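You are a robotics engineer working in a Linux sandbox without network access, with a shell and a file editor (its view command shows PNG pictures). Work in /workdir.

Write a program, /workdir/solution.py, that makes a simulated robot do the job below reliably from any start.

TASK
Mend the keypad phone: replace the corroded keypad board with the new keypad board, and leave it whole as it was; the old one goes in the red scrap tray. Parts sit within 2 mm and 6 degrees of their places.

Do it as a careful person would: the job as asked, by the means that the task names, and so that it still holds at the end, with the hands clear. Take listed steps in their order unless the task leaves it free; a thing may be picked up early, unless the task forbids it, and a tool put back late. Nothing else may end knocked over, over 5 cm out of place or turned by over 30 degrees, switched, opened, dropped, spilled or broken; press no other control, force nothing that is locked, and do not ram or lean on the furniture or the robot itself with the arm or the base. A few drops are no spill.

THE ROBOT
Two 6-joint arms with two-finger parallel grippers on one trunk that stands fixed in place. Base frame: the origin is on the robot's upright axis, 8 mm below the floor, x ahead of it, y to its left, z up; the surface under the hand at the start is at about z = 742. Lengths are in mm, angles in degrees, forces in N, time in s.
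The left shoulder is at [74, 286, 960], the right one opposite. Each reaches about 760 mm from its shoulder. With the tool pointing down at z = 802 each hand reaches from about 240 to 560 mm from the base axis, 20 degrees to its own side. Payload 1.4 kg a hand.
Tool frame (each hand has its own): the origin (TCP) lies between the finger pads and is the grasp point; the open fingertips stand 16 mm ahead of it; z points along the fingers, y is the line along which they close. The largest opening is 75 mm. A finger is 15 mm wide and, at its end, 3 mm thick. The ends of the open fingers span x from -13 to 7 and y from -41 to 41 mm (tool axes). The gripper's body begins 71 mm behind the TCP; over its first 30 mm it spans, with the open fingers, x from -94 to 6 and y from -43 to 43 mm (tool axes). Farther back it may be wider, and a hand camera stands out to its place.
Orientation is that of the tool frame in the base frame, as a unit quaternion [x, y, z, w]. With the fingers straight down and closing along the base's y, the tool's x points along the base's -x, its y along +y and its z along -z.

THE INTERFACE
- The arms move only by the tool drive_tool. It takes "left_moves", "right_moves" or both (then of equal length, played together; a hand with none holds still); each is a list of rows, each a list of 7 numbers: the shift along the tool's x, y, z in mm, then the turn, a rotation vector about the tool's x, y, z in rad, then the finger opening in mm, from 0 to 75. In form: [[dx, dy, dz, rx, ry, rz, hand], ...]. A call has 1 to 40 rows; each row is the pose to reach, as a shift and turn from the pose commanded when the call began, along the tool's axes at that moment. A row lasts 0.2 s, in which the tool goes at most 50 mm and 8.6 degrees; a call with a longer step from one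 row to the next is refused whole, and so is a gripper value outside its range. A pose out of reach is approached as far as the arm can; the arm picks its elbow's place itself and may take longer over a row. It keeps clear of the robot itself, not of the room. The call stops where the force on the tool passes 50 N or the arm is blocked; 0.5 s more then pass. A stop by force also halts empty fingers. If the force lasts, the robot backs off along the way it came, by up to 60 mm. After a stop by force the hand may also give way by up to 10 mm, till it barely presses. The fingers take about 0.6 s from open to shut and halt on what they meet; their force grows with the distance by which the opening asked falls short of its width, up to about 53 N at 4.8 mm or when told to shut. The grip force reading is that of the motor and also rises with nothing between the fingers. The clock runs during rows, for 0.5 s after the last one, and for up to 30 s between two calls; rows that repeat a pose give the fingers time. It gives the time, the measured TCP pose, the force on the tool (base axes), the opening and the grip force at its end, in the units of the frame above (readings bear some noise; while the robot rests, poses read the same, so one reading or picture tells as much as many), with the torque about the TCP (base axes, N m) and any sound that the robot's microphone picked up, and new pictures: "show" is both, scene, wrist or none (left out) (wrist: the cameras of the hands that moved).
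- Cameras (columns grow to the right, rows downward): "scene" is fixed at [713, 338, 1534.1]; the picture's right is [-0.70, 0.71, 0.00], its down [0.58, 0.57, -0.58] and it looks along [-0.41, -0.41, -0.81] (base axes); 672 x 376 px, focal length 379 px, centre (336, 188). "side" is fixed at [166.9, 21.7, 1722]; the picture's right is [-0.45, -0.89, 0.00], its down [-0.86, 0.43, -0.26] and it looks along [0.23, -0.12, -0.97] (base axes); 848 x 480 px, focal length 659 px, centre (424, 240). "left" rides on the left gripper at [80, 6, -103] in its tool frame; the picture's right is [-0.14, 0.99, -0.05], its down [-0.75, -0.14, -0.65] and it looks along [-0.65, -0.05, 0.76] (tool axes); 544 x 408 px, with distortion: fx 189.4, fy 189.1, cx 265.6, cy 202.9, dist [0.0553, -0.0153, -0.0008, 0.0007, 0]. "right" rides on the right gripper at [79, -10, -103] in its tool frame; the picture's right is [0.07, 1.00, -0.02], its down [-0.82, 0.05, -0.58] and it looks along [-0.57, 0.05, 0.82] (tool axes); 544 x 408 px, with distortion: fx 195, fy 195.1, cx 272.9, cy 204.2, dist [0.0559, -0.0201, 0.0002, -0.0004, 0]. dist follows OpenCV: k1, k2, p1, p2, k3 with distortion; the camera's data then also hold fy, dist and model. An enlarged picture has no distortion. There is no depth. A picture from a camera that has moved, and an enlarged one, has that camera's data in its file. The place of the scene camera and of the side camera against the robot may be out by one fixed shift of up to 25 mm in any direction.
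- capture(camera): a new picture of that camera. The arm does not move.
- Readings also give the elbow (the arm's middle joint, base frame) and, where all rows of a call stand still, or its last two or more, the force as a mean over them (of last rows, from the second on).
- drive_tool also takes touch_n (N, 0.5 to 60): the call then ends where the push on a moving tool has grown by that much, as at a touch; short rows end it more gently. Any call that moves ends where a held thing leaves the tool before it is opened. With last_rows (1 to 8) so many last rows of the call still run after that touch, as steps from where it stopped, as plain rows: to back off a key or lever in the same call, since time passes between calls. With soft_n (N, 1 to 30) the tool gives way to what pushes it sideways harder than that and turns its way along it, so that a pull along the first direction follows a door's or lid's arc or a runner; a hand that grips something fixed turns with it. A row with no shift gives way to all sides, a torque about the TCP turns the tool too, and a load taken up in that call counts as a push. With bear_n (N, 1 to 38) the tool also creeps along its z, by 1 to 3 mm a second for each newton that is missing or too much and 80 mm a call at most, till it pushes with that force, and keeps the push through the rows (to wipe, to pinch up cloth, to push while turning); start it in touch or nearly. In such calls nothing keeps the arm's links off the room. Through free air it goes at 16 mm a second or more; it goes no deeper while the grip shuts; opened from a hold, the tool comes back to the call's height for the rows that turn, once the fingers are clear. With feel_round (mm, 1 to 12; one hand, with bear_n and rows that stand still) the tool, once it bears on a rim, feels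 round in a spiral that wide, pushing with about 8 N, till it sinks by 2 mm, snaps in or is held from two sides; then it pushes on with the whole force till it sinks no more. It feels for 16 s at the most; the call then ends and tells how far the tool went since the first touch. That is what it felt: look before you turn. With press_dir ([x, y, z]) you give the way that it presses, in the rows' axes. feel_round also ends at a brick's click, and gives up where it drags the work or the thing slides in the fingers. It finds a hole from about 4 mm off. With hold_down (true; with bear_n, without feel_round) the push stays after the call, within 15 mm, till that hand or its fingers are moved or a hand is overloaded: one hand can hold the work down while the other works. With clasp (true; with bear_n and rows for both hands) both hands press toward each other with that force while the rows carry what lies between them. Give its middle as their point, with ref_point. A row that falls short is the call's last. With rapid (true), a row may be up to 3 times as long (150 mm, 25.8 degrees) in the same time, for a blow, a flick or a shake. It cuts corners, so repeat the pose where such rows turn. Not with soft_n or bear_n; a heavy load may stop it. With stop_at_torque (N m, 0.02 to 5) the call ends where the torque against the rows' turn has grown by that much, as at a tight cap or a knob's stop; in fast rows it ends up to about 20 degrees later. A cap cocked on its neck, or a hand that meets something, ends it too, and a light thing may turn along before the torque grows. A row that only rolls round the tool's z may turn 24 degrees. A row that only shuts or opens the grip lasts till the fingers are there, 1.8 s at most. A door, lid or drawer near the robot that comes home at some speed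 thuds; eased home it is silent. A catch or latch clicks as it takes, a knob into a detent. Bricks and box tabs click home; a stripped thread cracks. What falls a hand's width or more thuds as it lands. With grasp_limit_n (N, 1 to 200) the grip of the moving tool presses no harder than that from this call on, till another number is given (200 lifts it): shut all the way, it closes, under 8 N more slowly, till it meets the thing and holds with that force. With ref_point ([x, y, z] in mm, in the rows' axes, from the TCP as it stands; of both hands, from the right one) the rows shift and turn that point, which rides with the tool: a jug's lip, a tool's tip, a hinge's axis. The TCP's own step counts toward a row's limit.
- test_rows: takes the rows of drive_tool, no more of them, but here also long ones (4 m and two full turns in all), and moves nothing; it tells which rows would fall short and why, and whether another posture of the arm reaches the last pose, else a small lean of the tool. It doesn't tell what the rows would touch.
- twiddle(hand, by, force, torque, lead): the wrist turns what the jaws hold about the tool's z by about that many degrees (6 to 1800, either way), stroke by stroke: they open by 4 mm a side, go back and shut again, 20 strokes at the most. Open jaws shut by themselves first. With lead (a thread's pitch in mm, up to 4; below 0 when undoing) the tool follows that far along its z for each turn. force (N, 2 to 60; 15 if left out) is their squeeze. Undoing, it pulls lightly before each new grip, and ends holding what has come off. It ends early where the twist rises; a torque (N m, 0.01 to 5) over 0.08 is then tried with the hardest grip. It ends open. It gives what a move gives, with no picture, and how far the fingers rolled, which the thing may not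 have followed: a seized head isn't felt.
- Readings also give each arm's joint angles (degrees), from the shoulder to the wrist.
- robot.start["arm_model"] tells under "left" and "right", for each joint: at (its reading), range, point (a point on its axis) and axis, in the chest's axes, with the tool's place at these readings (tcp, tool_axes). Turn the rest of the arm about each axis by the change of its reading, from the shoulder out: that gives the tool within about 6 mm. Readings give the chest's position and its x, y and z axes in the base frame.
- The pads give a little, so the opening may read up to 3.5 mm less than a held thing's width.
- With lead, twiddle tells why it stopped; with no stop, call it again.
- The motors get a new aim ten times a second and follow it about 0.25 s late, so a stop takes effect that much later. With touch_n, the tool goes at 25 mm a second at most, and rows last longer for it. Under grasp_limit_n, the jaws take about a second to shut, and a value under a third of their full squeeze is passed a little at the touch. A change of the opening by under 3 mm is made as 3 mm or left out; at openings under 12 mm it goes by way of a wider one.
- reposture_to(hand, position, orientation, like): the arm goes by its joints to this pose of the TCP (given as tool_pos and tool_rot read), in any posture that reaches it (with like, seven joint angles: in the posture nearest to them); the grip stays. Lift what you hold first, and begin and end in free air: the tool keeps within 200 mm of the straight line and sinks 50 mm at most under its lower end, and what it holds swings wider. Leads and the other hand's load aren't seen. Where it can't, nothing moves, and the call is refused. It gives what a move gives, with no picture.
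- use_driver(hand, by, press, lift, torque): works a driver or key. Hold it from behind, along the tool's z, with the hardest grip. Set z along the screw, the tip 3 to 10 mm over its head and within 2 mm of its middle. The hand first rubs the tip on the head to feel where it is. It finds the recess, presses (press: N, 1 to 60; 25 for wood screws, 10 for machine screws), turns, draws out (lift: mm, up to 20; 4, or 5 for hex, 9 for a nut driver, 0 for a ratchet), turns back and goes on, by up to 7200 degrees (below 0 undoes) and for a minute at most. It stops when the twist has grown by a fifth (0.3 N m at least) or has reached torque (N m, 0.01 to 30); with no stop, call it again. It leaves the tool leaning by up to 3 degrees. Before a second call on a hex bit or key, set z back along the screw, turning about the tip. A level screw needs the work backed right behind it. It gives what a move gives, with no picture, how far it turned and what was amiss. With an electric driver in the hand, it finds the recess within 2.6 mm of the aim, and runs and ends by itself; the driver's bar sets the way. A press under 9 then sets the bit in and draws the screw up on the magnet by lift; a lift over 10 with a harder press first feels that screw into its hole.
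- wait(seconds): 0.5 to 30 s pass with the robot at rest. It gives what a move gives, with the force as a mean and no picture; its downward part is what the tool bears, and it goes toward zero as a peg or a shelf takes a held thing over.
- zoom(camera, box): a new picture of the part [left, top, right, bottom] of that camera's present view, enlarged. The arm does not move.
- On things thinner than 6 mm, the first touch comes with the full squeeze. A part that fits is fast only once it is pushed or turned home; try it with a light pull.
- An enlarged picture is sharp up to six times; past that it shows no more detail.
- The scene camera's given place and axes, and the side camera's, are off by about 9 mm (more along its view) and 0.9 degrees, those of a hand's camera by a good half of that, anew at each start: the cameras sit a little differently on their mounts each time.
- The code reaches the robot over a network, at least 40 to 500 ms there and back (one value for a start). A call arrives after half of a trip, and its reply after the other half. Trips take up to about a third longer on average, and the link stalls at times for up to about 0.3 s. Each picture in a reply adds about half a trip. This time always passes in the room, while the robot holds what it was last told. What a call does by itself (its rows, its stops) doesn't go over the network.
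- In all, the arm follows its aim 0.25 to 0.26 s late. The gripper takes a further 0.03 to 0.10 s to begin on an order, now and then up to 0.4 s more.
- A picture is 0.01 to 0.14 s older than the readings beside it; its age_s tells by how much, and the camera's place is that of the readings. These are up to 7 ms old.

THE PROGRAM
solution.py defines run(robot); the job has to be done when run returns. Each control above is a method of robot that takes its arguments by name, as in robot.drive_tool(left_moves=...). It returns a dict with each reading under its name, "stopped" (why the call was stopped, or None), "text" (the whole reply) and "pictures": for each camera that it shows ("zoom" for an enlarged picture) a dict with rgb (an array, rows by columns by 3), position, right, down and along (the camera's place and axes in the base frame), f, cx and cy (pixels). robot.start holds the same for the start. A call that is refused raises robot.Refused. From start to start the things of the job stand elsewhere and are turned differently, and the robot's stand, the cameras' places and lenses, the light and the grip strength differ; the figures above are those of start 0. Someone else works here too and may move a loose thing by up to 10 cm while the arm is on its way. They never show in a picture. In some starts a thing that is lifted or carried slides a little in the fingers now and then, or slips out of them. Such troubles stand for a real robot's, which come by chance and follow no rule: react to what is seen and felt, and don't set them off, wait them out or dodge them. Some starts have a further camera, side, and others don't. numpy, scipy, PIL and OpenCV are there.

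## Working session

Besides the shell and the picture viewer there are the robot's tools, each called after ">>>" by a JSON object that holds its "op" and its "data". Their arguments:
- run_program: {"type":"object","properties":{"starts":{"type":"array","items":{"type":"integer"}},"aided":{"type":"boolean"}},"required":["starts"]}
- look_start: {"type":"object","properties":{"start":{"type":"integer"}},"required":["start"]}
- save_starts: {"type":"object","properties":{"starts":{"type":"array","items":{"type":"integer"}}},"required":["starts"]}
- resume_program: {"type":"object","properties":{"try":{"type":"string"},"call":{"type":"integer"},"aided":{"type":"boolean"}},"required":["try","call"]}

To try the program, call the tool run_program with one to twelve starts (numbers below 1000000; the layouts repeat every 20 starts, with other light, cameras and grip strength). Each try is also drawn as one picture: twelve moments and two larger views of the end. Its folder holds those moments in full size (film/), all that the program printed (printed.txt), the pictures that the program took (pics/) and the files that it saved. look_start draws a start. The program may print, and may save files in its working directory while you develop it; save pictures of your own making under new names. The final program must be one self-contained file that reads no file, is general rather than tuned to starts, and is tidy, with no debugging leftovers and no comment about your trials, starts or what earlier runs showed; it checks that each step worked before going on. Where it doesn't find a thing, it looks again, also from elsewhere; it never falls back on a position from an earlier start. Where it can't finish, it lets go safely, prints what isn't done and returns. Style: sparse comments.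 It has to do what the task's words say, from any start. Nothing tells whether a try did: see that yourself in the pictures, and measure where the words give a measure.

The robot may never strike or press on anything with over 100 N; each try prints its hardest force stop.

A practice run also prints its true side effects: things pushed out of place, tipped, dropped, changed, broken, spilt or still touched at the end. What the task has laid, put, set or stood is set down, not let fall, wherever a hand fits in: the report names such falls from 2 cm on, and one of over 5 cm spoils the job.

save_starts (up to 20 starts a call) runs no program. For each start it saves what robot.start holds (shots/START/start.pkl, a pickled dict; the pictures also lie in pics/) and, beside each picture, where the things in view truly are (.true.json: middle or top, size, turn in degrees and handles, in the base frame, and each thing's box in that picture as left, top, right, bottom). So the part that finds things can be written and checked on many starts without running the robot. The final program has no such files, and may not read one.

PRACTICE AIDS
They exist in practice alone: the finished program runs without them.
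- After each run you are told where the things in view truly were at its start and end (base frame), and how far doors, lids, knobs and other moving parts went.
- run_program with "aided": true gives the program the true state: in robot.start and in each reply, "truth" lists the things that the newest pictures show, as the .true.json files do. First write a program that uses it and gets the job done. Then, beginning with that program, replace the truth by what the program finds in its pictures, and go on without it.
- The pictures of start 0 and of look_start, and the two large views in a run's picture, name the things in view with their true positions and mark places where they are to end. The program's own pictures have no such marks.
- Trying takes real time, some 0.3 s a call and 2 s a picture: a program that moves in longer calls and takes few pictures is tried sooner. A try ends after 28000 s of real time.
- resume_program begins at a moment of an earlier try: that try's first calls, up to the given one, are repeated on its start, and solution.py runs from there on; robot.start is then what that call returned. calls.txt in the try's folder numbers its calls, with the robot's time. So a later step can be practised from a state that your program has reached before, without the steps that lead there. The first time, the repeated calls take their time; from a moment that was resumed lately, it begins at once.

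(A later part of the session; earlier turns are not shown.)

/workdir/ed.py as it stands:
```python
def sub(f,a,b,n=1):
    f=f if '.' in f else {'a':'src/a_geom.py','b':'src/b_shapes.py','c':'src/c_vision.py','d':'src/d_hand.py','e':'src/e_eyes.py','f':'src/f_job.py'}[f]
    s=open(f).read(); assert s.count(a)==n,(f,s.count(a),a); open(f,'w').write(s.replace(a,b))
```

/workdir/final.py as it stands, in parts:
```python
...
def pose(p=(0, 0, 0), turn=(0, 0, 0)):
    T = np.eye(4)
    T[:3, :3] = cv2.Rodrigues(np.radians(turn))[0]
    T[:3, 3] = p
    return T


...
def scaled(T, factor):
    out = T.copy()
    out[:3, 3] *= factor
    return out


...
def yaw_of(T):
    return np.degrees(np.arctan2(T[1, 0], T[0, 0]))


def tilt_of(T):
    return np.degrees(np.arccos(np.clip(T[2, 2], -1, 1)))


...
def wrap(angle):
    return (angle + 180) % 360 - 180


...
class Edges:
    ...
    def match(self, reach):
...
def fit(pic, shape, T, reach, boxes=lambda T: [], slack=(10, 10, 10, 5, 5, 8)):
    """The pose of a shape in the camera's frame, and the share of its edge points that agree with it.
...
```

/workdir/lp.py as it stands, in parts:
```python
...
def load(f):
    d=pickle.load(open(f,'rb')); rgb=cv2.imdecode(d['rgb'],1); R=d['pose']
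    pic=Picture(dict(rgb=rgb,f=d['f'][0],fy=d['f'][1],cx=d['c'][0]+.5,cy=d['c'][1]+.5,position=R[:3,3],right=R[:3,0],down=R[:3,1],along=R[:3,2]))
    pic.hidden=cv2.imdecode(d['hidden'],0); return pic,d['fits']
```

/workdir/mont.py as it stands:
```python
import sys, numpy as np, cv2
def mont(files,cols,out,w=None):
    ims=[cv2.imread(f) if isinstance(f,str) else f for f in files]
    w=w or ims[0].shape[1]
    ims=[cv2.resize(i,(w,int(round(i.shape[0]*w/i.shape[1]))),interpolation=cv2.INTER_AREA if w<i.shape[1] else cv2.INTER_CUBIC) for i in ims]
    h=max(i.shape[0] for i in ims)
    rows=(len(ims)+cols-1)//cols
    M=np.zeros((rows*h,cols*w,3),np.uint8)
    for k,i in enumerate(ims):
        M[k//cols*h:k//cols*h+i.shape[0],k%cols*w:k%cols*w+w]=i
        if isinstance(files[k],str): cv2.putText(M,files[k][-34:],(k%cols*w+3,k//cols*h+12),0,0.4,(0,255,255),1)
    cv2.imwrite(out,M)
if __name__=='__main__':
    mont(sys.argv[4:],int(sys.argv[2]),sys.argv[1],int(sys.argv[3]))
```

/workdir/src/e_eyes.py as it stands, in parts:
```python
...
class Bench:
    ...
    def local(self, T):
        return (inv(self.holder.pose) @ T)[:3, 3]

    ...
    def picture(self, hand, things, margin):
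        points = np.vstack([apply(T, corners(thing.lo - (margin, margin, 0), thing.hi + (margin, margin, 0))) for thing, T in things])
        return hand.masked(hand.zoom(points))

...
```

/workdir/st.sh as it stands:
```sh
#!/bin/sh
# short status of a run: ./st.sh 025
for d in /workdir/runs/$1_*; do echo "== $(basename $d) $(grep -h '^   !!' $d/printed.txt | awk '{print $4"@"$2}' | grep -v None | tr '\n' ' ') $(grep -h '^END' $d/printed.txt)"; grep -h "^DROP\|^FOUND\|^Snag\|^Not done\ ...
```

View /workdir/runs/063_start11/film.png

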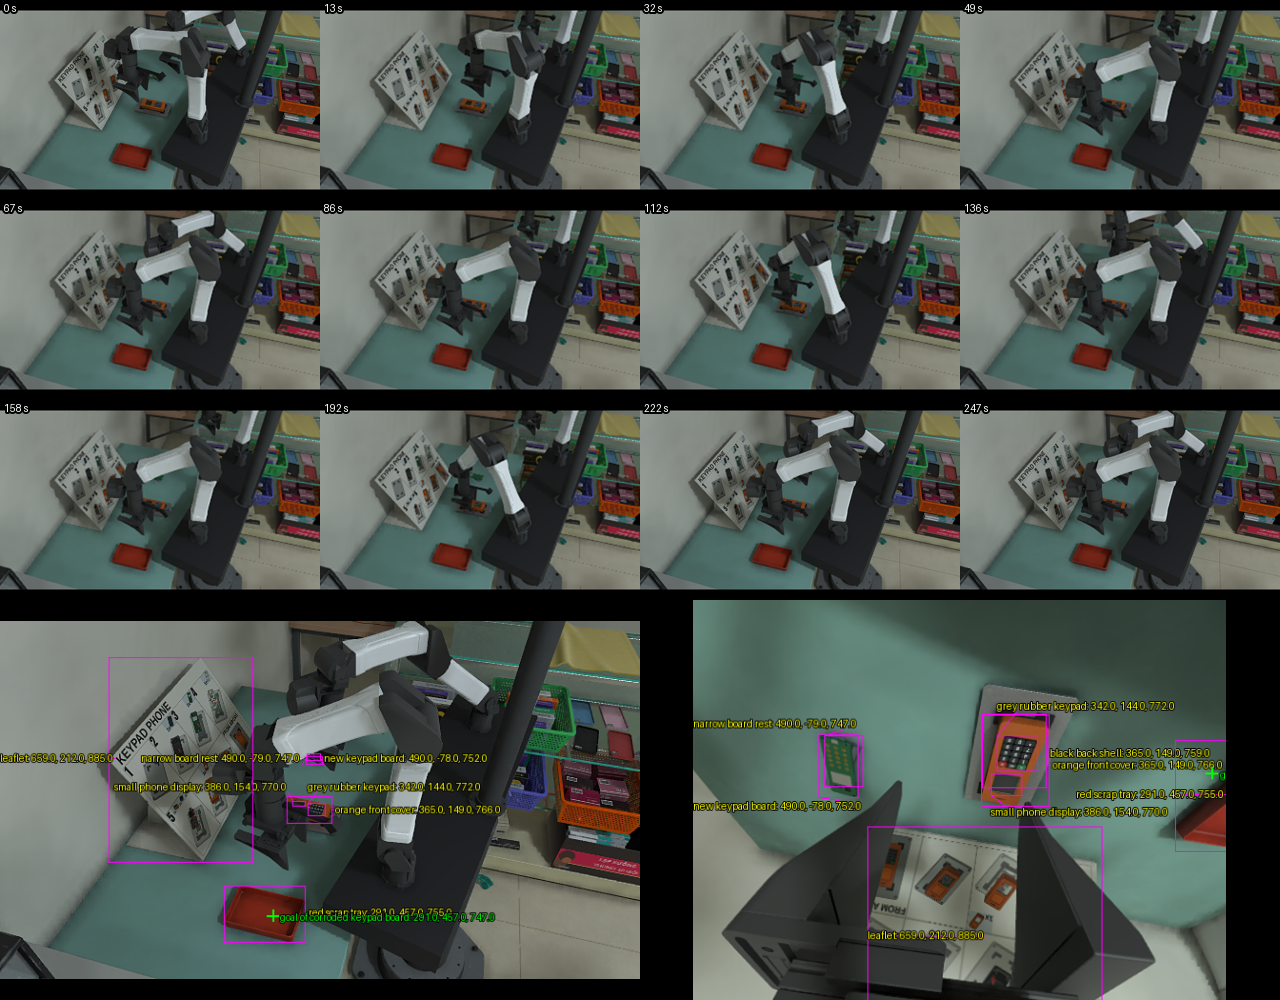

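```bash
cd /workdir && cat > sv.py <<'E'
import glob,re,numpy as np
rows=[]
for f in sorted(glob.glob('runs/0[3-6]*/printed.txt')):
    L=open(f).read().split('\n')
    try: end=next(i for i,l in enumerate(L) if l.startswith('> take_off'))
    except StopIteration: end=len(L)
    for i,l in enumerate(L[:end]):
        if l.startswith('> spot'):
            name=' '.join(l.split()[3:5]); best=None; j=i+1
            while j<end and re.match(r'   v\d+',L[j]):
                m=re.match(r'   v(\d+) (\w) .* r (\d+) q ([\d.]+) \[(.*)\]',L[j])
                if m and m[3]=='14' and (best is None or float(m[4])>best[0]): best=(float(m[4]),np.array(m[5].split(),float),m[1])
                j+=1
            rows.append((f.split('/')[1],l.split()[2],name,best))
for name in ('front cover','new board','scrap tray'):
    R=[r for r in rows if r[2]==name]
    ok=[r for r in R if r[3] and r[3][0]>0.78]
    z=np.array([r[3][1][2] for r in ok])
    print(name,len(R),len(ok),np.percentile(z,[0,1,5,25,50,75,95,99,100]))
    print([(r[0],r[1][0],r[3] and r[3][0]) for r in R if not any(r is o for o in ok)])
E
python sv.py; cat lp.py | head -40; cat ed.py
```

```text
front cover 610 408 [-28.7   -25.3   -16.93   -1.95    6.2    14.9    22.73   27.393  28.5  ]
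[('038_start10', 'l', 0.2), ('038_start14', 'r', None), ('039_start11', 'r', 0.28), ('039_start11', 'r', 0.36), ('039_start5', 'r', 0.4), ('039_start5', 'r', 0.3), ('039_start5', 'r', 0.43), ('039_start5', 'l', 0.38), ('040_start4', 'r', 0.72), ('041_start4', 'r', 0.74), ('042_start53', 'l', 0.3), ('042_start53', 'r', 0.26), ('042_start53', 'l', 0.02), ('042_start53', 'l', None), ('042_start53', 'l', 0.23), ('042_start53', 'l', 0.35), ('042_start53', 'l', 0.27), ('042_start53', 'r', 0.45), ('042_start53', 'r', 0.48), ('042_start53', 'l', 0.33), ('042_start53', 'r', 0.2), ('042_start53', 'l', 0.36), ('042_start53', 'r', 0.39), ('042_start53', 'l', 0.31), ('042_start53', 'r', 0.24), ('042_start53', 'l', None), ('042_start53', 'l', 0.12), ('042_start53', 'r', 0.21), ('042_start53', 'l', 0.31), ('042_start53', 'r', 0.29), ('042_start53', 'l', 0.15), ('042_start53', 'l', None), ('042_start53', 'l', 0.21), ('042_start53', 'l', 0.3), ('042_start53', 'l', 0.26), ('042_start53', 'r', 0.44), ('042_start53', 'r', 0.47), ('042_start53', 'l', 0.11), ('042_start53', 'r', 0.21), ('042_start53', 'l', 0.33), ('042_start53', 'r', 0.42), ('042_start53', 'l', 0.32), ('042_start53', 'r', 0.23), ('042_start53', 'l', 0.02), ('042_start53', 'l', 0.01), ('042_start53', 'r', 0.21), ('042_start53', 'l', 0.27), ('042_start53', 'r', 0.47), ('042_start53', 'l', 0.04), ('042_start53', 'l', 0.26), ('042_start53', 'l', 0.28), ('042_start53', 'l', 0.38), ('042_start53', 'l', 0.26), ('042_start53', 'r', 0.44), ('042_start53', 'r', 0.26), ('042_start53', 'l', 0.1), ('042_start53', 'r', 0.21), ('042_start53', 'l', 0.38), ('042_start53', 'r', 0.41), ('042_start53', 'l', 0.31), ('042_start53', 'r', 0.24), ('042_start53', 'l', None), ('042_start53', 'l', None), ('042_start53', 'r', 0.17), ('042_start53', 'l',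 0.3), ('042_start53', 'r', 0.29), ('042_start53', 'l', 0.03), ('042_start53', 'l', 0.39), ('042_start53', 'l', 0.29), ('042_start53', 'l', 0.3), ('042_start53', 'l', 0.25), ('042_start53', 'r', 0.48), ('042_start53', 'r', 0.46), ('042_start53', 'r', 0.36), ('042_start53', 'r', 0.35), ('042_start53', 'r', 0.27), ('042_start53', 'r', 0.29), ('042_start53', 'r', 0.2), ('042_start53', 'r', 0.39), ('042_start53', 'l', 0.02), ('042_start53', 'r', 0.28), ('042_start53', 'r', 0.33), ('042_start53', 'r', 0.27), ('042_start53', 'l', None), ('042_start53', 'r', 0.35), ('042_start53', 'r', 0.45), ('042_start53', 'l', 0.03), ('042_start53', 'l', 0.02), ('042_start53', 'r', 0.25), ('042_start53', 'r', 0.33), ('042_start53', 'l', None), ('042_start53', 'r', 0.07), ('042_start53', 'l', 0.03), ('042_start53', 'r', 0.1), ('042_start53', 'l', 0.02), ('042_start53', 'r', 0.34), ('042_start53', 'r', 0.29), ('042_start53', 'r', 0.4), ('042_start53', 'r', 0.38), ('042_start53', 'l', 0.2), ('042_start53', 'r', 0.1), ('042_start53', 'r', None), ('042_start53', 'l', 0.21), ('042_start53', 'r', 0.38), ('042_start53', 'r', 0.36), ('042_start53', 'l', 0.16), ('042_start53', 'l', 0.04), ('042_start53', 'r', 0.16), ('042_start53', 'r', 0.24), ('042_start53', 'l', None), ('042_start53', 'r', 0.06), ('042_start53', 'l', 0.03), ('042_start53', 'r', 0.09), ('042_start53', 'l', 0.02), ('042_start53', 'r', 0.33), ('042_start53', 'r', 0.3), ('042_start53', 'r', 0.39), ('042_start53', 'l', 0.04), ('042_start53', 'r', 0.36), ('042_start53', 'r', 0.11), ('042_start53', 'r', None), ('042_start53', 'l', 0.32), ('042_start53', 'r', 0.45), ('042_start53', 'r', 0.36), ('042_start53', 'l', 0.03), ('042_start53', 'l', None), ('042_start53', 'r', 0.21), ('042_start53', 'r', 0.21), ('042_start53', 'l', None), ('042_start53',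 'r', None), ('042_start53', 'l', 0.04), ('042_start53', 'r', 0.07), ('042_start53', 'l', 0.04), ('042_start53', 'r', 0.14), ('042_start53', 'r', 0.32), ('042_start53', 'r', 0.41), ('042_start53', 'l', 0.02), ('042_start53', 'r', 0.28), ('042_start53', 'r', 0.39), ('042_start53', 'r', None), ('042_start53', 'l', 0.35), ('042_start53', 'r', 0.59), ('042_start53', 'r', 0.4), ('042_start53', 'l', 0.17), ('042_start53', 'l', None), ('042_start53', 'r', 0.12), ('042_start53', 'r', 0.14), ('042_start53', 'l', 0.03), ('042_start53', 'r', None), ('042_start53', 'l', 0.04), ('042_start53', 'r', 0.07), ('042_start53', 'l', 0.04), ('044_start50', 'l', 0.27), ('044_start51', 'r', 0.27), ('044_start51', 'r', 0.36), ('045_start60', 'r', 0.56), ('045_start60', 'l', 0.18), ('045_start60', 'r', 0.67), ('046_start5', 'r', 0.43), ('046_start5', 'r', 0.26), ('046_start5', 'r', 0.43), ('046_start5', 'l', 0.31), ('052_start10', 'l', 0.2), ('052_start14', 'r', 0.19), ('052_start5', 'r', 0.44), ('052_start5', 'r', 0.41), ('052_start5', 'r', 0.41), ('052_start5', 'l', 0.39), ('053_start11', 'r', 0.27), ('053_start11', 'r', 0.41), ('060_start10', 'l', 0.2), ('061_start10', 'l', 0.23), ('061_start11', 'r', 0.28), ('061_start11', 'r', 0.35), ('061_start4', 'r', 0.76), ('061_start5', 'r', 0.42), ('061_start5', 'r', 0.36), ('061_start5', 'r', 0.44), ('061_start5', 'l', 0.45), ('062_start10', 'l', 0.28), ('062_start11', 'r', 0.27), ('062_start11', 'r', 0.39), ('062_start5', 'r', 0.41), ('062_start5', 'r', 0.42), ('062_start5', 'r', 0.42), ('062_start5', 'l', 0.35), ('063_start10', 'l', 0.2), ('063_start11', 'r', 0.26), ('063_start11', 'r', 0.35), ('063_start11', 'r', 0.62), ('063_start11', 'r', 0.37), ('063_start11', 'r', 0.39), ('063_start11', 'r', 0.23), ('063_start11', 'r', 0.68), ('063_start11', 'r',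 0.39), ('063_start11', 'r', 0.37), ('063_start11', 'r', 0.68), ('063_start4', 'r', 0.76), ('063_start5', 'r', 0.45), ('063_start5', 'r', 0.39), ('063_start5', 'r', 0.41), ('063_start5', 'l', 0.37)]
new board 165 131 [-2.   -1.54 -1.   -0.2   0.7   1.3   2.55  2.7   2.9 ]
[('034_start21', 'r', None), ('034_start21', 'r', 0.15), ('034_start37', 'r', 0.01), ('034_start39', 'r', None), ('038_start10', 'r', None), ('038_start17', 'r', None), ('038_start9', 'r', None), ('039_start5', 'r', 0.75), ('040_start19', 'r', None), ('041_start17', 'r', None), ('041_start9', 'r', None), ('042_start49', 'r', None), ('043_start50', 'r', None), ('043_start57', 'r', 0.01), ('043_start58', 'r', None), ('043_start59', 'r', None), ('044_start50', 'r', None), ('044_start57', 'r', 0.01), ('045_start58', 'r', None), ('045_start59', 'r', None), ('045_start69', 'r', None), ('046_start19', 'r', 0.01), ('052_start10', 'r', None), ('052_start5', 'r', 0.78), ('054_start17', 'r', None), ('054_start9', 'r', None), ('060_start10', 'r', None), ('060_start17', 'r', None), ('060_start9', 'r', None), ('061_start10', 'r', None), ('061_start5', 'r', 0.76), ('062_start10', 'r', None), ('062_start5', 'r', 0.77), ('063_start10', 'r', None)]
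scrap tray 169 134 [-6. -6. -6. -6. -6. -6. -6. -6. -6.]
[('034_start26', 'l', 0.49), ('034_start36', 'l', 0.5), ('038_start14', 'l', 0.5), ('038_start15', 'l', 0.5), ('039_start13', 'l', 0.5), ('039_start5', 'l', 0.49), ('039_start7', 'l', 0.5), ('040_start13', 'l', 0.49), ('040_start16', 'l', 0.5), ('041_start13', 'l', 0.1), ('042_start45', 'l', 0.14), ('042_start47', 'l', 0.25), ('042_start54', 'l', 0.11), ('043_start46', 'l', 0.5), ('043_start55', 'l', 0.44), ('043_start55', 'r', 0.44), ('043_start56', 'l', 0.5), ('044_start46', 'l', 0.5), ('044_start55', 'l', 0.43), ('044_start55', 'r', 0.44), ('044_start56', 'l', 0.5), ('045_start65', 'l', 0.5), ('045_start74', 'l', 0.5), ('046_start5', 'l', 0.49), ('046_start6', 'l', 0.5), ('052_start14', 'l', 0.5), ('052_start5', 'l', 0.49), ('053_start15', 'l', 0.5), ('054_start13', 'l', 0.49), ('054_start7', 'l', 0.5), ('060_start13', 'l', 0.49), ('060_start7', 'l', 0.5), ('061_start5', 'l', 0.5), ('062_start5', 'l', 0.66), ('063_start5', 'l', 0.49)]
import os; os.system('cat src/*.py > final.py')
from final import *
import pickle, glob
np.set_printoptions(precision=2,suppress=True,linewidth=200)
def load(f):
    d=pickle.load(open(f,'rb')); rgb=cv2.imdecode(d['rgb'],1); R=d['pose']
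    pic=Picture(dict(rgb=rgb,f=d['f'][0],fy=d['f'][1],cx=d['c'][0]+.5,cy=d['c'][1]+.5,position=R[:3,3],right=R[:3,0],down=R[:3,1],along=R[:3,2]))
    pic.hidden=cv2.imdecode(d['hidden'],0); return pic,d['fits']
def sub(f,a,b,n=1):
    f=f if '.' in f else {'a':'src/a_geom.py','b':'src/b_shapes.py','c':'src/c_vision.py','d':'src/d_hand.py','e':'src/e_eyes.py','f':'src/f_job.py'}[f]
    s=open(f).read(); assert s.count(a)==n,(f,s.count(a),a); open(f,'w').write(s.replace(a,b))
```

```bash
cd /workdir && sed -n 1,40p runs/063_start5/printed.txt | grep -v "^    go" | cut -c1-130; echo; grep -n -A7 "spot right front cover" runs/063_start4/printed.txt | head -30 | cut -c1-130; python mont.py /tmp/m.jpg 3 520 runs/063_start5/v00[1-3].jpg runs/063_start11/v009.jpg runs/063_start11/v011.jpg runs/063_start11/v013.jpg
```

```text
> search front cover t 7
> spot right front cover False t 13
   v001 r front cover r 14 q 0.45 [ 23.4  -0.1 -31.    0.8  -1.   -0.2] (478.3,-69.2,715.0 y10.1 t1.3)
   v001 r front cover r 14 q 0.38 [-19.6   1.3 -16.8  -0.1   0.1  -0.6] (474.8,-71.1,729.2 y-170.3 t0.2)
   v002 r front cover r 14 q 0.20 [ 0.9  7.4 -6.6 -2.8 -2.2 -2.6] (710.3,1.4,739.4 y177.4 t3.5)
   v002 r front cover r 14 q 0.22 [-3.4 -5.6 -9.2  3.1  1.4 -3.1] (707.8,3.1,736.8 y-3.0 t3.3)
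   v003 r front cover r 14 q 0.21 [-3.2 10.8  6.9  2.4 -0.  -1.8] (705.7,-203.3,752.9 y178.2 t2.4)
   v003 r front cover r 14 q 0.27 [  1.4 -11.    5.1  -1.9  -3.   -1.4] (703.9,-203.5,751.1 y-1.3 t3.6)
> spot right front cover False t 20
   v004 r front cover r 14 q 0.02 [1.6 0.1 4.1 0.2 1.1 0.2] (769.5,291.5,750.1 y55.2 t1.1)
   v004 r front cover r 14 q 0.01 [-1.9 -1.5  4.3 -0.1 -1.3 -0.1] (768.6,292.5,750.3 y-125.1 t1.3)
   v005 r front cover r 14 q 0.04 [ -7.1 -11.   -5.9   1.2   0.2  -2.4] (402.2,-83.4,740.1 y48.9 t1.2)
   v005 r front cover r 14 q 0.04 [ 3.8  4.6 -3.1 -0.1  0.3  0.4] (399.2,-76.8,742.9 y-128.3 t0.3)
   v006 r front cover r 14 q 0.24 [ 1.8 -9.9 -1.7 -0.9  5.6  0.9] (734.1,-198.6,744.3 y10.4 t5.6)
   v006 r front cover r 14 q 0.30 [  1.5 -10.    2.5   0.2  -3.6  -1.7] (727.5,-179.5,748.5 y-172.3 t3.6)
   v007 r front cover r 14 q 0.38 [11.1 -6.6  7.4 -1.2 -3.1 -1.5] (500.6,263.2,753.4 y174.7 t3.3)
   v007 r front cover r 14 q 0.39 [-10.1   7.9   6.6   1.4   3.3  -1.2] (501.7,264.4,752.6 y-4.9 t3.6)
> spot right front cover False t 28
   v008 r front cover r 14 q 0.41 [ 22.8  -2.3 -30.8   0.5  -1.   -0.2] (477.9,-71.1,715.2 y10.1 t1.1)
   v008 r front cover r 14 q 0.38 [-18.9  -0.6 -16.2  -1.5   0.    0.1] (473.6,-69.0,729.8 y-169.6 t1.5)
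   v009 r front cover r 14 q 0.20 [ 0.6  8.  -6.4 -1.8 -2.2  0.7] (709.9,-1.3,739.6 y175.5 t2.9)
   v009 r front cover r 14 q 0.21 [  7.1 -14.7   5.7   3.2  -1.8  -1.6] (717.0,-8.7,751.7 y-6.8 t3.7)
> spot left front cover False t 40
   v010 l front cover r 14 q 0.26 [  2.9 -12.3  -2.1  -2.2  -0.   -1.8] (721.1,17.6,743.9 y159.7 t2.2)
   v010 l front cover r 14 q 0.26 [ 1.7  8.6  8.5  1.  -0.2 -1.9] (724.3,12.6,754.5 y-20.3 t1.0)
   v011 l front cover r 14 q 0.11 [-0.  -1.9 -3.  -0.4 -1.6 -5.9] (328.1,-471.7,743.0 y125.8 t1.6)
   v011 l front cover r 14 q 0.11 [-4.7  1.2 -4.6  2.4 -0.6  1.2] (324.4,-468.7,741.4 y-47.1 t2.5)
   v012 l front cover r 14 q 0.08 [-7.4 -7.4 -5.   1.3  0.5  0.4] (460.4,306.6,741.0 y49.8 t1.4)
   v012 l front cover r 14 q 0.08 [ 6.6 15.5 -4.7 -0.4  0.8  0.4] (467.1,302.0,741.3 y-130.2 t0.8)
   v013 l front cover r 14 q 0.34 [ 1.   8.8  2.9  0.4 -2.7 17.1] (444.4,-33.3,748.9 y-170.6 t2.7)
   v013 l front cover r 14 q 0.37 [-1.1 -8.9  2.9 -0.4  2.5 17.2] (444.3,-33.3,748.9 y9.5 t2.6)
> spot left front cover False t 47

5:> spot right front cover False t 12
6-   v001 r front cover r 14 q 0.31 [ 4.   3.8 16.2  1.4 -2.1  0.3] (309.6,-49.7,762.2 y175.5 t2.5)
7-   v001 r front cover r 14 q 0.76 [-10.9  -4.4  23.8   5.1  -3.   -0.2] (302.7,-49.8,769.8 y-5.1 t6.0)
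8-   v001 r front cover r 4 q 0.79 [-0.1  0.   0.3  0.1  0.1  0. ] (302.5,-49.8,770.1 y-5.0 t6.0)
9-    go r (272.2,-177.6,926.0 y-5.0 t0.0) err [-0.9  1.3 -0.8] [ 0.1  0.6 -0.1] short -0.8 F [2.2 1.  0.3]  e113
10-  eye right True [ 82.8 -14.9 -94.4]
11:> spot right front cover t 16
12-   v003 r front cover r 14 q 0.43 [ 2.9  8.6 14.5 -1.2  1.9 -0.8] (306.4,-65.5,760.5 y174.9 t2.3)
13-   v003 r front cover r 14 q 0.94 [-8.6 -8.9 15.   0.5 -2.3 -1.1] (300.7,-65.4,761.0 y-5.4 t2.4)
14-   v003 r front cover r 4 q 0.94 [-0. -0.  0.  0.  0.  0.] (300.7,-65.4,761.0 y-5.4 t2.4)
15-  holder (286.8,-68.1,748.2 y-5.3 t0.0) [ 0. -0.  0.  0.  0. -0.] [-0.   0.7  0.7  0.7 -0.6 -0. ]
16-    go r (287.8,-68.2,819.2 y-5.3 t0.0) err [-0.9  0.  -0.5] [ 0.1  0.2 -0.1] short -0.6 F [-0.3 -0.5 -0.7] se e107
17-   v004 r front cover r 4 q 0.95 [-5.8  4.   0.3  0.8 -0.3 -0. ] (281.4,-63.6,755.0 y-5.4 t0.8)
18-   v005 r phone holder r 4 q 0.83 [ 0.3  0.1 -0.3  0.2 -0.  -0.1] (287.1,-68.0,747.9 y-5.4 t0.2)
```

View /tmp/m.jpg

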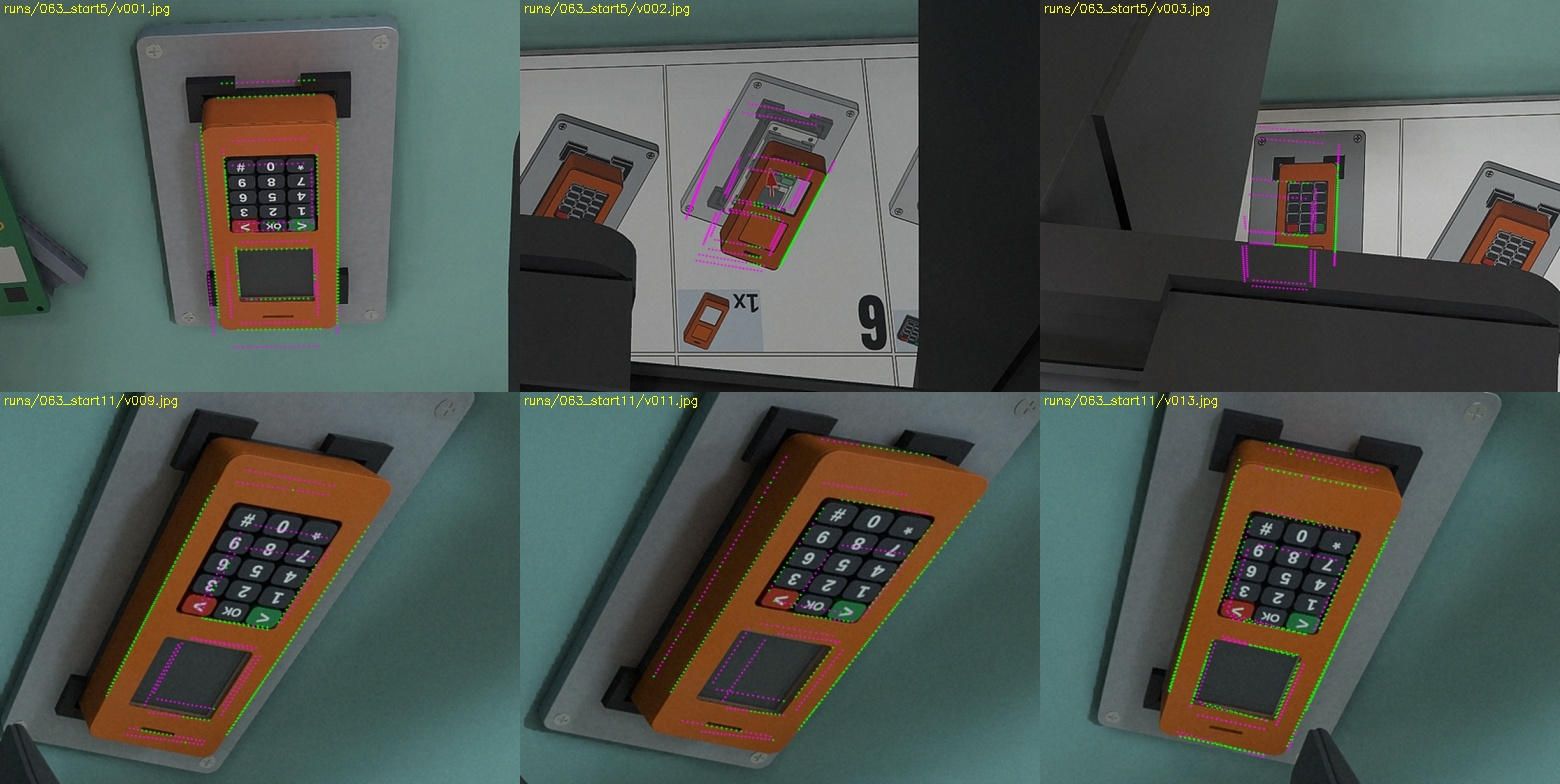

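```bash
cd /workdir && cat > sv2.py <<'E'
from lp import *
import re
res=[]
for f in sorted(glob.glob('runs/0[3-6]*/printed.txt')):
    if '042_start53' in f: continue
    L=open(f).read().split('\n'); d=f.rsplit('/',1)[0]
    try: end=next(i for i,l in enumerate(L) if l.startswith('> take_off'))
    except StopIteration: end=len(L)
    for i,l in enumerate(L[:end]):
        if l.startswith('> spot') and 'front cover' in l:
            j=i+1; vs={}
            while j<end and re.match(r'   v\d+',L[j]):
                m=re.match(r'   v(\d+) (\w) .* r (\d+) q ([\d.]+)',L[j]); vs[m[1]]=max(vs.get(m[1],0),float(m[4])); j+=1
            for v,q in vs.items():
                if q>0.85: continue
                try: pic,fits=load(f'{d}/v{v}.pkl')
                except Exception as e: continue
                out=[]
                for k in (1,0.9,1.1,0.8,1.2):
                    o=[]
                    for shape,T,reach,*_ in [x for x in fits if x[2]==14][:2]:
                        R,qq=fit(pic,shape.astype(float),scaled(T,k),14)
                        if qq>0.45: R,qq=fit(pic,shape.astype(float),R,4)
                        o.append((qq,yaw_of(pic.pose@R),(pic.pose@R)[2,3],tilt_of(pic.pose@R)))
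                    out.append(max(o))
                if max(out)[0]>0.5: print(d[5:],v,q,' | '.join('%.2f %4.0f %3.0f %2.0f'%o for o in out))
E
python sv2.py
```

```text
034_start39 001 0.81 0.80   -6 731  5 | 0.38  172 752  3 | 0.78   -6 731  5 | 0.33  174 811  5 | 0.40   -8 700  3
039_start11 007 0.28 0.27 -168 758  3 | 0.97   12 774  4 | 0.34   12 733  7 | 0.97   12 774  4 | 0.32 -168 704  4
039_start11 009 0.36 0.34   14 761  4 | 0.98   12 776  4 | 0.34 -169 726  4 | 0.98   12 776  4 | 0.30 -168 711  6
039_start4 001 0.82 0.82   -5 770  6 | 0.81   -5 770  6 | 0.31  175 713  3 | 0.82   -5 770  6 | 0.37  175 685  4
039_start5 001 0.4 0.39   10 715  1 | 0.35 -170 773  2 | 0.96   10 713  3 | 0.32 -170 808  2 | 0.96   10 713  3
039_start5 008 0.43 0.42   10 715  1 | 0.32 -170 773  2 | 0.92   10 714  3 | 0.39 -170 816  2 | 0.92   10 714  3
039_start5 013 0.38 0.40    9 749  3 | 0.62 -170 781  2 | 0.32   10 718  1 | 0.36 -172 803  6 | 0.17    8 683  2
040_start4 001 0.8 0.80   -5 770  6 | 0.79   -5 770  6 | 0.31  175 712  4 | 0.80   -5 770  6 | 0.40   -5 693  3
041_start4 001 0.81 0.80   -5 770  6 | 0.80   -5 770  6 | 0.31  175 713  3 | 0.81   -5 770  6 | 0.40   -5 695  3
043_start50 002 0.23 0.27  179 749  2 | 0.41  179 780  6 | 0.20  179 721  1 | 0.54   -1 810  2 | 0.20  179 694  2
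043_start64 003 0.83 0.82   -5 761  2 | 0.82   -5 761  2 | 0.34  174 730  3 | 0.33   -5 794  3 | 0.32   -4 695  6
043_start64 008 0.82 0.80   -9 764  4 | 0.80   -9 764  4 | 0.32   -9 706  4 | 0.58  -13 785  7 | 0.30  169 695  4
044_start50 001 0.27 0.34   -1 748  2 | 0.44   -1 784  6 | 0.20  179 721  1 | 0.56   -1 809  2 | 0.20  179 693  2
044_start51 008 0.27 0.37 -165 770  4 | 0.94   12 774  4 | 0.27 -167 724  2 | 0.94   12 774  4 | 0.29 -169 695  5
044_start51 012 0.36 0.36 -166 757  6 | 0.95   12 776  4 | 0.31 -169 724  3 | 0.95   12 776  4 | 0.27 -169 701  4
044_start64 003 0.84 0.83   -6 761  2 | 0.83   -6 761  2 | 0.35  174 730  3 | 0.34   -5 793  3 | 0.32  175 694  2
045_start60 001 0.56 0.58   -8 753  2 | 0.94   -8 759  5 | 0.92   -8 759  5 | 0.33   -7 824  4 | 0.32   -9 698  5
045_start60 003 0.25 0.25  156 740  2 | 0.35  -24 780  5 | 0.22  -26 705  6 | 0.33  -24 800  5 | 0.69  156 678  6
045_start60 007 0.69 0.70   -7 755  1 | 0.69   -7 755  1 | 0.70   -7 755  1 | 0.31  174 797  2 | 0.37   -9 696  4
045_start60 009 0.26 0.23  155 740  1 | 0.36  -24 781  3 | 0.27  153 709  6 | 0.32  -24 800  5 | 0.77  155 678  5
045_start69 003 0.85 0.85  -16 736  2 | 0.40  165 763  5 | 0.85  -16 736  2 | 0.37  -16 785  5 | 0.36  163 698  5
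046_start5 001 0.43 0.43   10 714  2 | 0.34 -170 776  3 | 0.95   10 714  3 | 0.32 -170 805  3 | 0.95   10 714  3
046_start5 008 0.43 0.42   10 715  1 | 0.33 -170 773  2 | 0.92   10 714  3 | 0.39 -170 816  2 | 0.92   10 714  3
046_start5 013 0.31 0.37 -170 749  1 | 0.61 -170 781  2 | 0.32 -170 721  2 | 0.29 -171 806  4 | 0.28   10 693  1
052_start5 001 0.44 0.42   10 714  1 | 0.34 -170 774  2 | 0.96   10 713  3 | 0.32 -170 804  3 | 0.96   10 713  3
052_start5 009 0.41 0.38   10 715  1 | 0.33 -170 773  2 | 0.94   10 714  3 | 0.41 -170 816  2 | 0.93   10 714  3
052_start5 013 0.39 0.39    9 749  3 | 0.62 -170 781  2 | 0.33   10 720  2 | 0.37 -172 804  6 | 0.16    8 683  2
053_start11 008 0.27 0.29 -164 756  7 | 0.98   12 774  4 | 0.32 -166 734  6 | 0.98   12 774  4 | 0.35 -168 704  4
053_start11 010 0.41 0.41 -166 758  6 | 0.97   12 776  4 | 0.24   12 724  3 | 0.97   12 776  4 | 0.27 -168 710  6
053_start4 001 0.83 0.83   -5 770  6 | 0.83   -5 770  6 | 0.31  175 713  3 | 0.83   -5 770  6 | 0.35  175 686  3
061_start11 008 0.28 0.27   12 738  3 | 0.97   12 774  4 | 0.32 -166 734  6 | 0.97   12 774  4 | 0.32 -168 704  4
061_start11 010 0.35 0.34   14 761  4 | 0.96   12 776  4 | 0.27   12 724  3 | 0.96   12 776  4 | 0.28 -167 711  6
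061_start4 001 0.8 0.82   -5 770  6 | 0.83   -5 770  6 | 0.30  175 716  2 | 0.84   -5 770  6 | 0.38   -4 694  3
061_start5 001 0.42 0.40   10 715  1 | 0.34 -170 774  2 | 0.95   10 714  3 | 0.32 -170 809  2 | 0.95   10 714  3
061_start5 008 0.44 0.44   10 715  1 | 0.33 -170 772  2 | 0.92   10 714  3 | 0.40 -170 815  2 | 0.92   10 714  3
061_start5 013 0.34 0.35    9 748  3 | 0.62 -171 782  3 | 0.32    9 720  2 | 0.33 -171 805  3 | 0.10 -179 686  7
062_start11 008 0.27 0.27   12 738  3 | 0.98   12 774  4 | 0.33 -166 734  6 | 0.98   12 774  4 | 0.32 -168 704  4
062_start11 010 0.39 0.38 -166 757  6 | 0.97   12 775  4 | 0.28   12 724  3 | 0.97   12 775  4 | 0.28 -168 710  6
062_start4 001 0.83 0.83   -5 770  6 | 0.84   -5 770  6 | 0.31  175 713  3 | 0.84   -5 770  6 | 0.37   -5 694  3
062_start5 001 0.41 0.41   10 714  1 | 0.33 -170 773  2 | 0.97   10 713  3 | 0.33 -170 805  3 | 0.97   10 713  3
062_start5 008 0.42 0.41   10 715  1 | 0.34 -170 774  2 | 0.92   10 714  3 | 0.40 -170 815  2 | 0.92   10 714  3
062_start5 013 0.35 0.35    9 750  3 | 0.62 -171 782  2 | 0.15    8 712  2 | 0.15  -14 811  1 | 0.16    8 683  2
063_start11 009 0.26 0.26   12 738  3 | 0.95   12 774  4 | 0.41 -165 731  7 | 0.96   12 774  4 | 0.31 -168 704  4
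063_start11 011 0.35 0.35   14 761  4 | 0.97   12 776  4 | 0.27   12 724  3 | 0.97   12 776  4 | 0.30 -168 710  6
063_start11 013 0.62 0.60 -167 762  6 | 0.95   12 773  3 | 0.24 -164 724  1 | 0.95   12 773  3 | 0.29 -169 693  8
063_start11 016 0.37 0.37   14 750  6 | 0.96   12 778  4 | 0.23 -168 724  6 | 0.96   12 778  4 | 0.27 -170 705  5
063_start11 024 0.39 0.39 -169 739  3 | 0.96   12 774  4 | 0.37 -165 733  7 | 0.95   12 774  4 | 0.32 -168 704  4
063_start11 026 0.23 0.24   11 740  7 | 0.97   12 776  4 | 0.35 -169 726  4 | 0.97   12 776  4 | 0.27 -170 704  4
063_start11 028 0.68 0.67 -167 762  5 | 0.98   12 773  3 | 0.24   12 726  8 | 0.98   12 773  3 | 0.30 -168 700  7
063_start11 037 0.39 0.40 -168 740  3 | 0.96   12 774  4 | 0.32 -166 735  6 | 0.96   12 774  4 | 0.31 -168 704  4
063_start11 039 0.37 0.36   14 761  4 | 0.98   12 775  4 | 0.26   12 718  4 | 0.98   12 775  4 | 0.28 -167 711  6
063_start11 041 0.68 0.98   12 772  3 | 0.98   12 772  3 | 0.30 -165 727  1 | 0.98   12 772  3 | 0.28 -166 700  6
063_start4 001 0.79 0.78   -5 770  6 | 0.78   -5 770  6 | 0.31  175 713  4 | 0.78   -5 770  6 | 0.35  175 686  4
063_start5 001 0.45 0.43   10 715  1 | 0.33 -170 773  2 | 0.95   10 714  3 | 0.33 -170 804  3 | 0.95   10 714  3
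063_start5 008 0.41 0.41   10 715  1 | 0.33 -170 774  2 | 0.92   10 714  3 | 0.41 -170 816  2 | 0.92   10 714  3
063_start5 013 0.37 0.38    9 748  3 | 0.61 -171 783  3 | 0.32 -171 718  3 | 0.32 -171 805  3 | 0.29   10 692  1
```

```bash
cd /workdir && cat > e_.py <<'E'
from ed import sub
sub('e','''            return tilt_of(T) < 20 and abs(T[2, 3] - self.table - 10) < 45
        x, y, z = self.local(T)
        return tilt_of(T) < 45 and -28 < z < 40 and (x < 135 or abs(y) > 170)
''','''            return tilt_of(T) < 20 and abs(T[2, 3] - self.table - 10) < 55 and T[0, 3] < 580
        x, y, z = self.local(T)
        return tilt_of(T) < 45 and abs(z - 6) < (34 if self.calibrated else 50) and (x < 135 or abs(y) > 170)
''')
sub('e','''            if thing in (self.tray, self.frame):
                poses = [T for T in poses if abs(wrap(yaw_of(T) - heading)) <= 90]
            yield self.picture(hand, [(thing, blob)], 25), poses
''','''            if thing in (self.tray, self.frame) or not self.calibrated:
                poses = [T for T in poses if abs(wrap(yaw_of(T) - heading)) <= 90]
            if not self.calibrated:  # the distance is uncertain
                poses = [pose(k * (blob - hand.camera)[:3, 3]) @ T for k in (0, -0.12, 0.12) for T in poses]
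            yield self.picture(hand, [(thing, blob)], 25), poses
''')
sub('e','''        self.scale = 1.0
''','''        self.scale, self.calibrated = 1.0, False
''')
sub('e','''        self.sightings, self.touches = [], []
        for hand''','''        self.sightings, self.touches, self.calibrated = [], [], False
        for hand''')
sub('e','''        self.views = []
''','''        self.views, self.calibrated = [], True
''')
E
python e_.py; python - <<'E'
import glob,re,numpy as np
X=[]
for f in sorted(glob.glob('/workdir/runs/0[3-6]*/printed.txt')):
    for l in open(f):
        m=re.match(r'   v\d+ \w front cover r 4 q ([\d.]+) .*\((.*),(.*),(.*) y(.*) t(.*)\)',l)
        if m and float(m[1])>0.78: X.append([float(v) for v in m.groups()]); break
X=np.array(X); print(len(X),X.min(0),X.max(0))
E
cat askew.py; ./st.sh 063
```

```text
137 [ 7.900e-01  2.821e+02 -1.894e+02  7.189e+02 -1.580e+01  1.000e-01] [  0.99 489.5  148.9  770.2   11.2    6.1 ]

# ---- practice only: leave the earpiece crooked on its pocket, then let check_riders mend it
_TR={}; _rng=np.random.default_rng()
class _Spy:
    def __init__(s,r): s.r=r
    def __getattr__(s,n):
        f=getattr(s.r,n)
        if n not in ('zoom','capture'): return f
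        def g(**k):
            r=f(**k); _TR.update({t['name']:t for t in r.get('truth',[])}); return r
        return g
def _rel(n):
    f,e=_TR['white mid frame'],_TR[n]
    d=apply(inv(flat(*f['centre'],f['yaw']+90)),e['centre'])
    return f"{d} yaw {wrap(e['yaw']-f['yaw']):.0f} tilt {e.get('tilt',0)}", abs(wrap(2*(e['yaw']-f['yaw'])))>8 or e.get('tilt',0)>4
_RS=('gold earpiece','grey rubber keypad','small phone display')
def _mend(s):
    s.attempt(s.survey); s.attempt(s.take_off,s.cover); s.attempt(s.check_riders); r=s.earpiece
    print('FOUND at first',_rel(_RS[0])[0],_p(inv(s.seat(r))@r.pose))
    for i in range(3):
        try:
            g=s.grasps(r,r.pose)[0]; s.pick(r,*g); h=g[0]
            goal=s.seat(r)@flat(_rng.uniform(0,1),_rng.uniform(-.5,.5),1.5,_rng.choice([-1,1])*_rng.uniform(9,22))
            s.travel(h,raised(goal,8)@inv(h.grip),settle=True); s.look(h); h.go(goal@inv(h.grip),settle=True,touching=True); s.release(h)
        except Trouble as t:
            print('Snag (harness)',t); s.empty_hands()
        r.pose=None; r.lost=False
        print('DROP',_rel(_RS[0])[0],'v%03d'%_N[0],'t',round(_CLK[0]))
        s.attempt(s.check_riders)
        print('FOUND',_rel(_RS[0])[0],_p(inv(s.seat(r))@r.pose),[n for n in _RS if _rel(n)[1]],'v%03d'%_N[0],'t',round(_CLK[0]))
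    s.attempt(s.install,s.cover); s.attempt(s.press_cover); print('The phone ok'); [s.park(h) for h in s.hands]
Repair.mend=_mend
_run2=run
def run(robot): _run2(_Spy(robot))
== 063_start10 pop@123  END t 819 cpu 42
      1 FOUND at first [48.  -0.2  4. ] yaw 0 tilt 0 (-0.5,0.1,0.2 y0.4 t0.2)
      1 Snag (harness) the grip on the earpiece is 18.0 mm wide
      1 DROP [48.  -0.2  4. ] yaw 0 tilt 0 v033 t 226
      1 FOUND [49.  -0.1  4. ] yaw 0 tilt 0 (-0.5,0.1,0.2 y-0.8 t0.2) [] v038 t 235
      1 DROP [51.  -0.1  5. ] yaw -17 tilt 9 v043 t 284
      2 Snag: the grip on the earpiece is 0.0 mm wide.
      1 Snag: the earpiece isn't seen where it was put.
      1 Snag: the grip on the earpiece is 0.0 mm wide.
      1 Snag: the grip on the earpiece is 0.3 mm wide.
      2 Snag: the grip on the earpiece is 0.0 mm wide.
      2 Snag: the earpiece isn't where it was.
      1 CRASH Tb (most recent call last):
== 063_start11  END t 247 cpu 11
      1 Snag: the right camera doesn't show the fingers and the phone.
      2 Snag: a move was refused: row 29 steps farther than a row can; nothing moved.
      6 Snag: a move was refused: row 18 steps farther than a row can; nothing moved.
      1 CRASH Tb (most recent call last):
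== 063_start2 pop@110  END t 1671 cpu 146
      1 FOUND at first [49.  -0.1  4. ] yaw 0 tilt 0 (-0.2,-0.1,0.2 y-0.1 t0.2)
      1 DROP [50.  -1.1  4. ] yaw 0 tilt 0 v030 t 216
      1 FOUND [50.  -1.1  4. ] yaw 0 tilt 0 (0.1,-0.3,0.2 y0.2 t0.2) [] v034 t 220
      1 DROP [50.  -1.1  4. ] yaw -20 tilt 6 v039 t 261
      1 Snag: the earpiece doesn't go into its place.
      1 FOUND [50.   0.9  4. ] yaw 0 tilt 0 (0.2,0.4,0.2 y0.8 t0.2) [] v105 t 610
      1 DROP [49.   0.9  4. ] yaw -10 tilt 20 v110 t 650
      1 Snag: the grip on the earpiece is 0.0 mm wide.
      1 Snag: the earpiece isn't where it was.
      1 Snag: the earpiece isn't seen in the hand.
      6 Snag: the earpiece isn't found.
      1 CRASH Tb (most recent call last):
== 063_start4 pop@107 snap@715  END t 727 cpu 37
      1 FOUND at first [50.2 -0.6  4. ] yaw 0 tilt 0 (-0.1,-0.0,0.2 y0.0 t0.2)
      1 DROP [50.2  0.4  4. ] yaw 0 tilt 0 v031 t 210
      1 FOUND [50.2  0.4  4. ] yaw 0 tilt 0 (-0.1,0.2,0.1 y-0.2 t0.3) [] v035 t 215
      1 DROP [51.2  0.5  5. ] yaw 22 tilt 6 v040 t 255
      1 FOUND [50.2 -0.6  4. ] yaw 0 tilt 0 (-0.2,-0.4,0.2 y-0.0 t0.3) [] v062 t 364
      1 DROP [52.2 -0.4  5. ] yaw -18 tilt 9 v067 t 404
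      2 Snag: the earpiece isn't where it was.
      1 FOUND [50.2  0.4  4. ] yaw -180 tilt 0 (0.1,-0.4,0.2 y0.1 t0.2) [] v112 t 626
      1 The phone ok
== 063_start5 pop@188 snap@644  END t 660 cpu 16
      1 FOUND at first [47.9 -0.1  4. ] yaw 0 tilt 0 (-0.6,-0.1,0.1 y-0.4 t0.0)
      1 Snag (harness) the grip on the earpiece is 17.1 mm wide
      1 DROP [47.9 -0.1  4. ] yaw 0 tilt 0 v043 t 289
      1 FOUND [47.7 -0.3  4. ] yaw 0 tilt 0 (-0.5,-0.5,0.1 y0.1 t0.0) [] v047 t 294
      1 Snag (harness) the earpiece isn't seen where it was put
      1 DROP [47.9 -0.1  6. ] yaw -23 tilt 1 v053 t 357
      1 FOUND [48.8 -0.3  4. ] yaw -2 tilt 0 (-0.1,-0.3,0.1 y-1.2 t0.1) [] v076 t 499
      1 Snag (harness) the grip on the earpiece is 17.4 mm wide
      1 DROP [48.8 -0.3  4. ] yaw -2 tilt 0 v078 t 537
      1 FOUND [47.9 -0.1  4. ] yaw 0 tilt 0 (-0.2,0.2,0.1 y-0.3 t0.0) [] v082 t 542
      1 The phone ok
== 063_start92 pop@112  END t 766 cpu 21
      1 FOUND at first [49.4 -0.8  4. ] yaw 0 tilt 0 (-0.3,0.1,0.3 y-0.2 t0.3)
      1 DROP [51.2  0.4  5. ] yaw 20 tilt 9 v031 t 228
      1 Snag: the grip on the earpiece is 0.0 mm wide.
      1 Snag: the earpiece isn't where it was.
      6 Snag: the grip on the earpiece is 0.0 mm wide.
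      1 Snag: the right arm stopped in row 14 (right hand): the held thing left the tool; the commanded pose is now the measured
      1 CRASH Tb (most recent call last):
```

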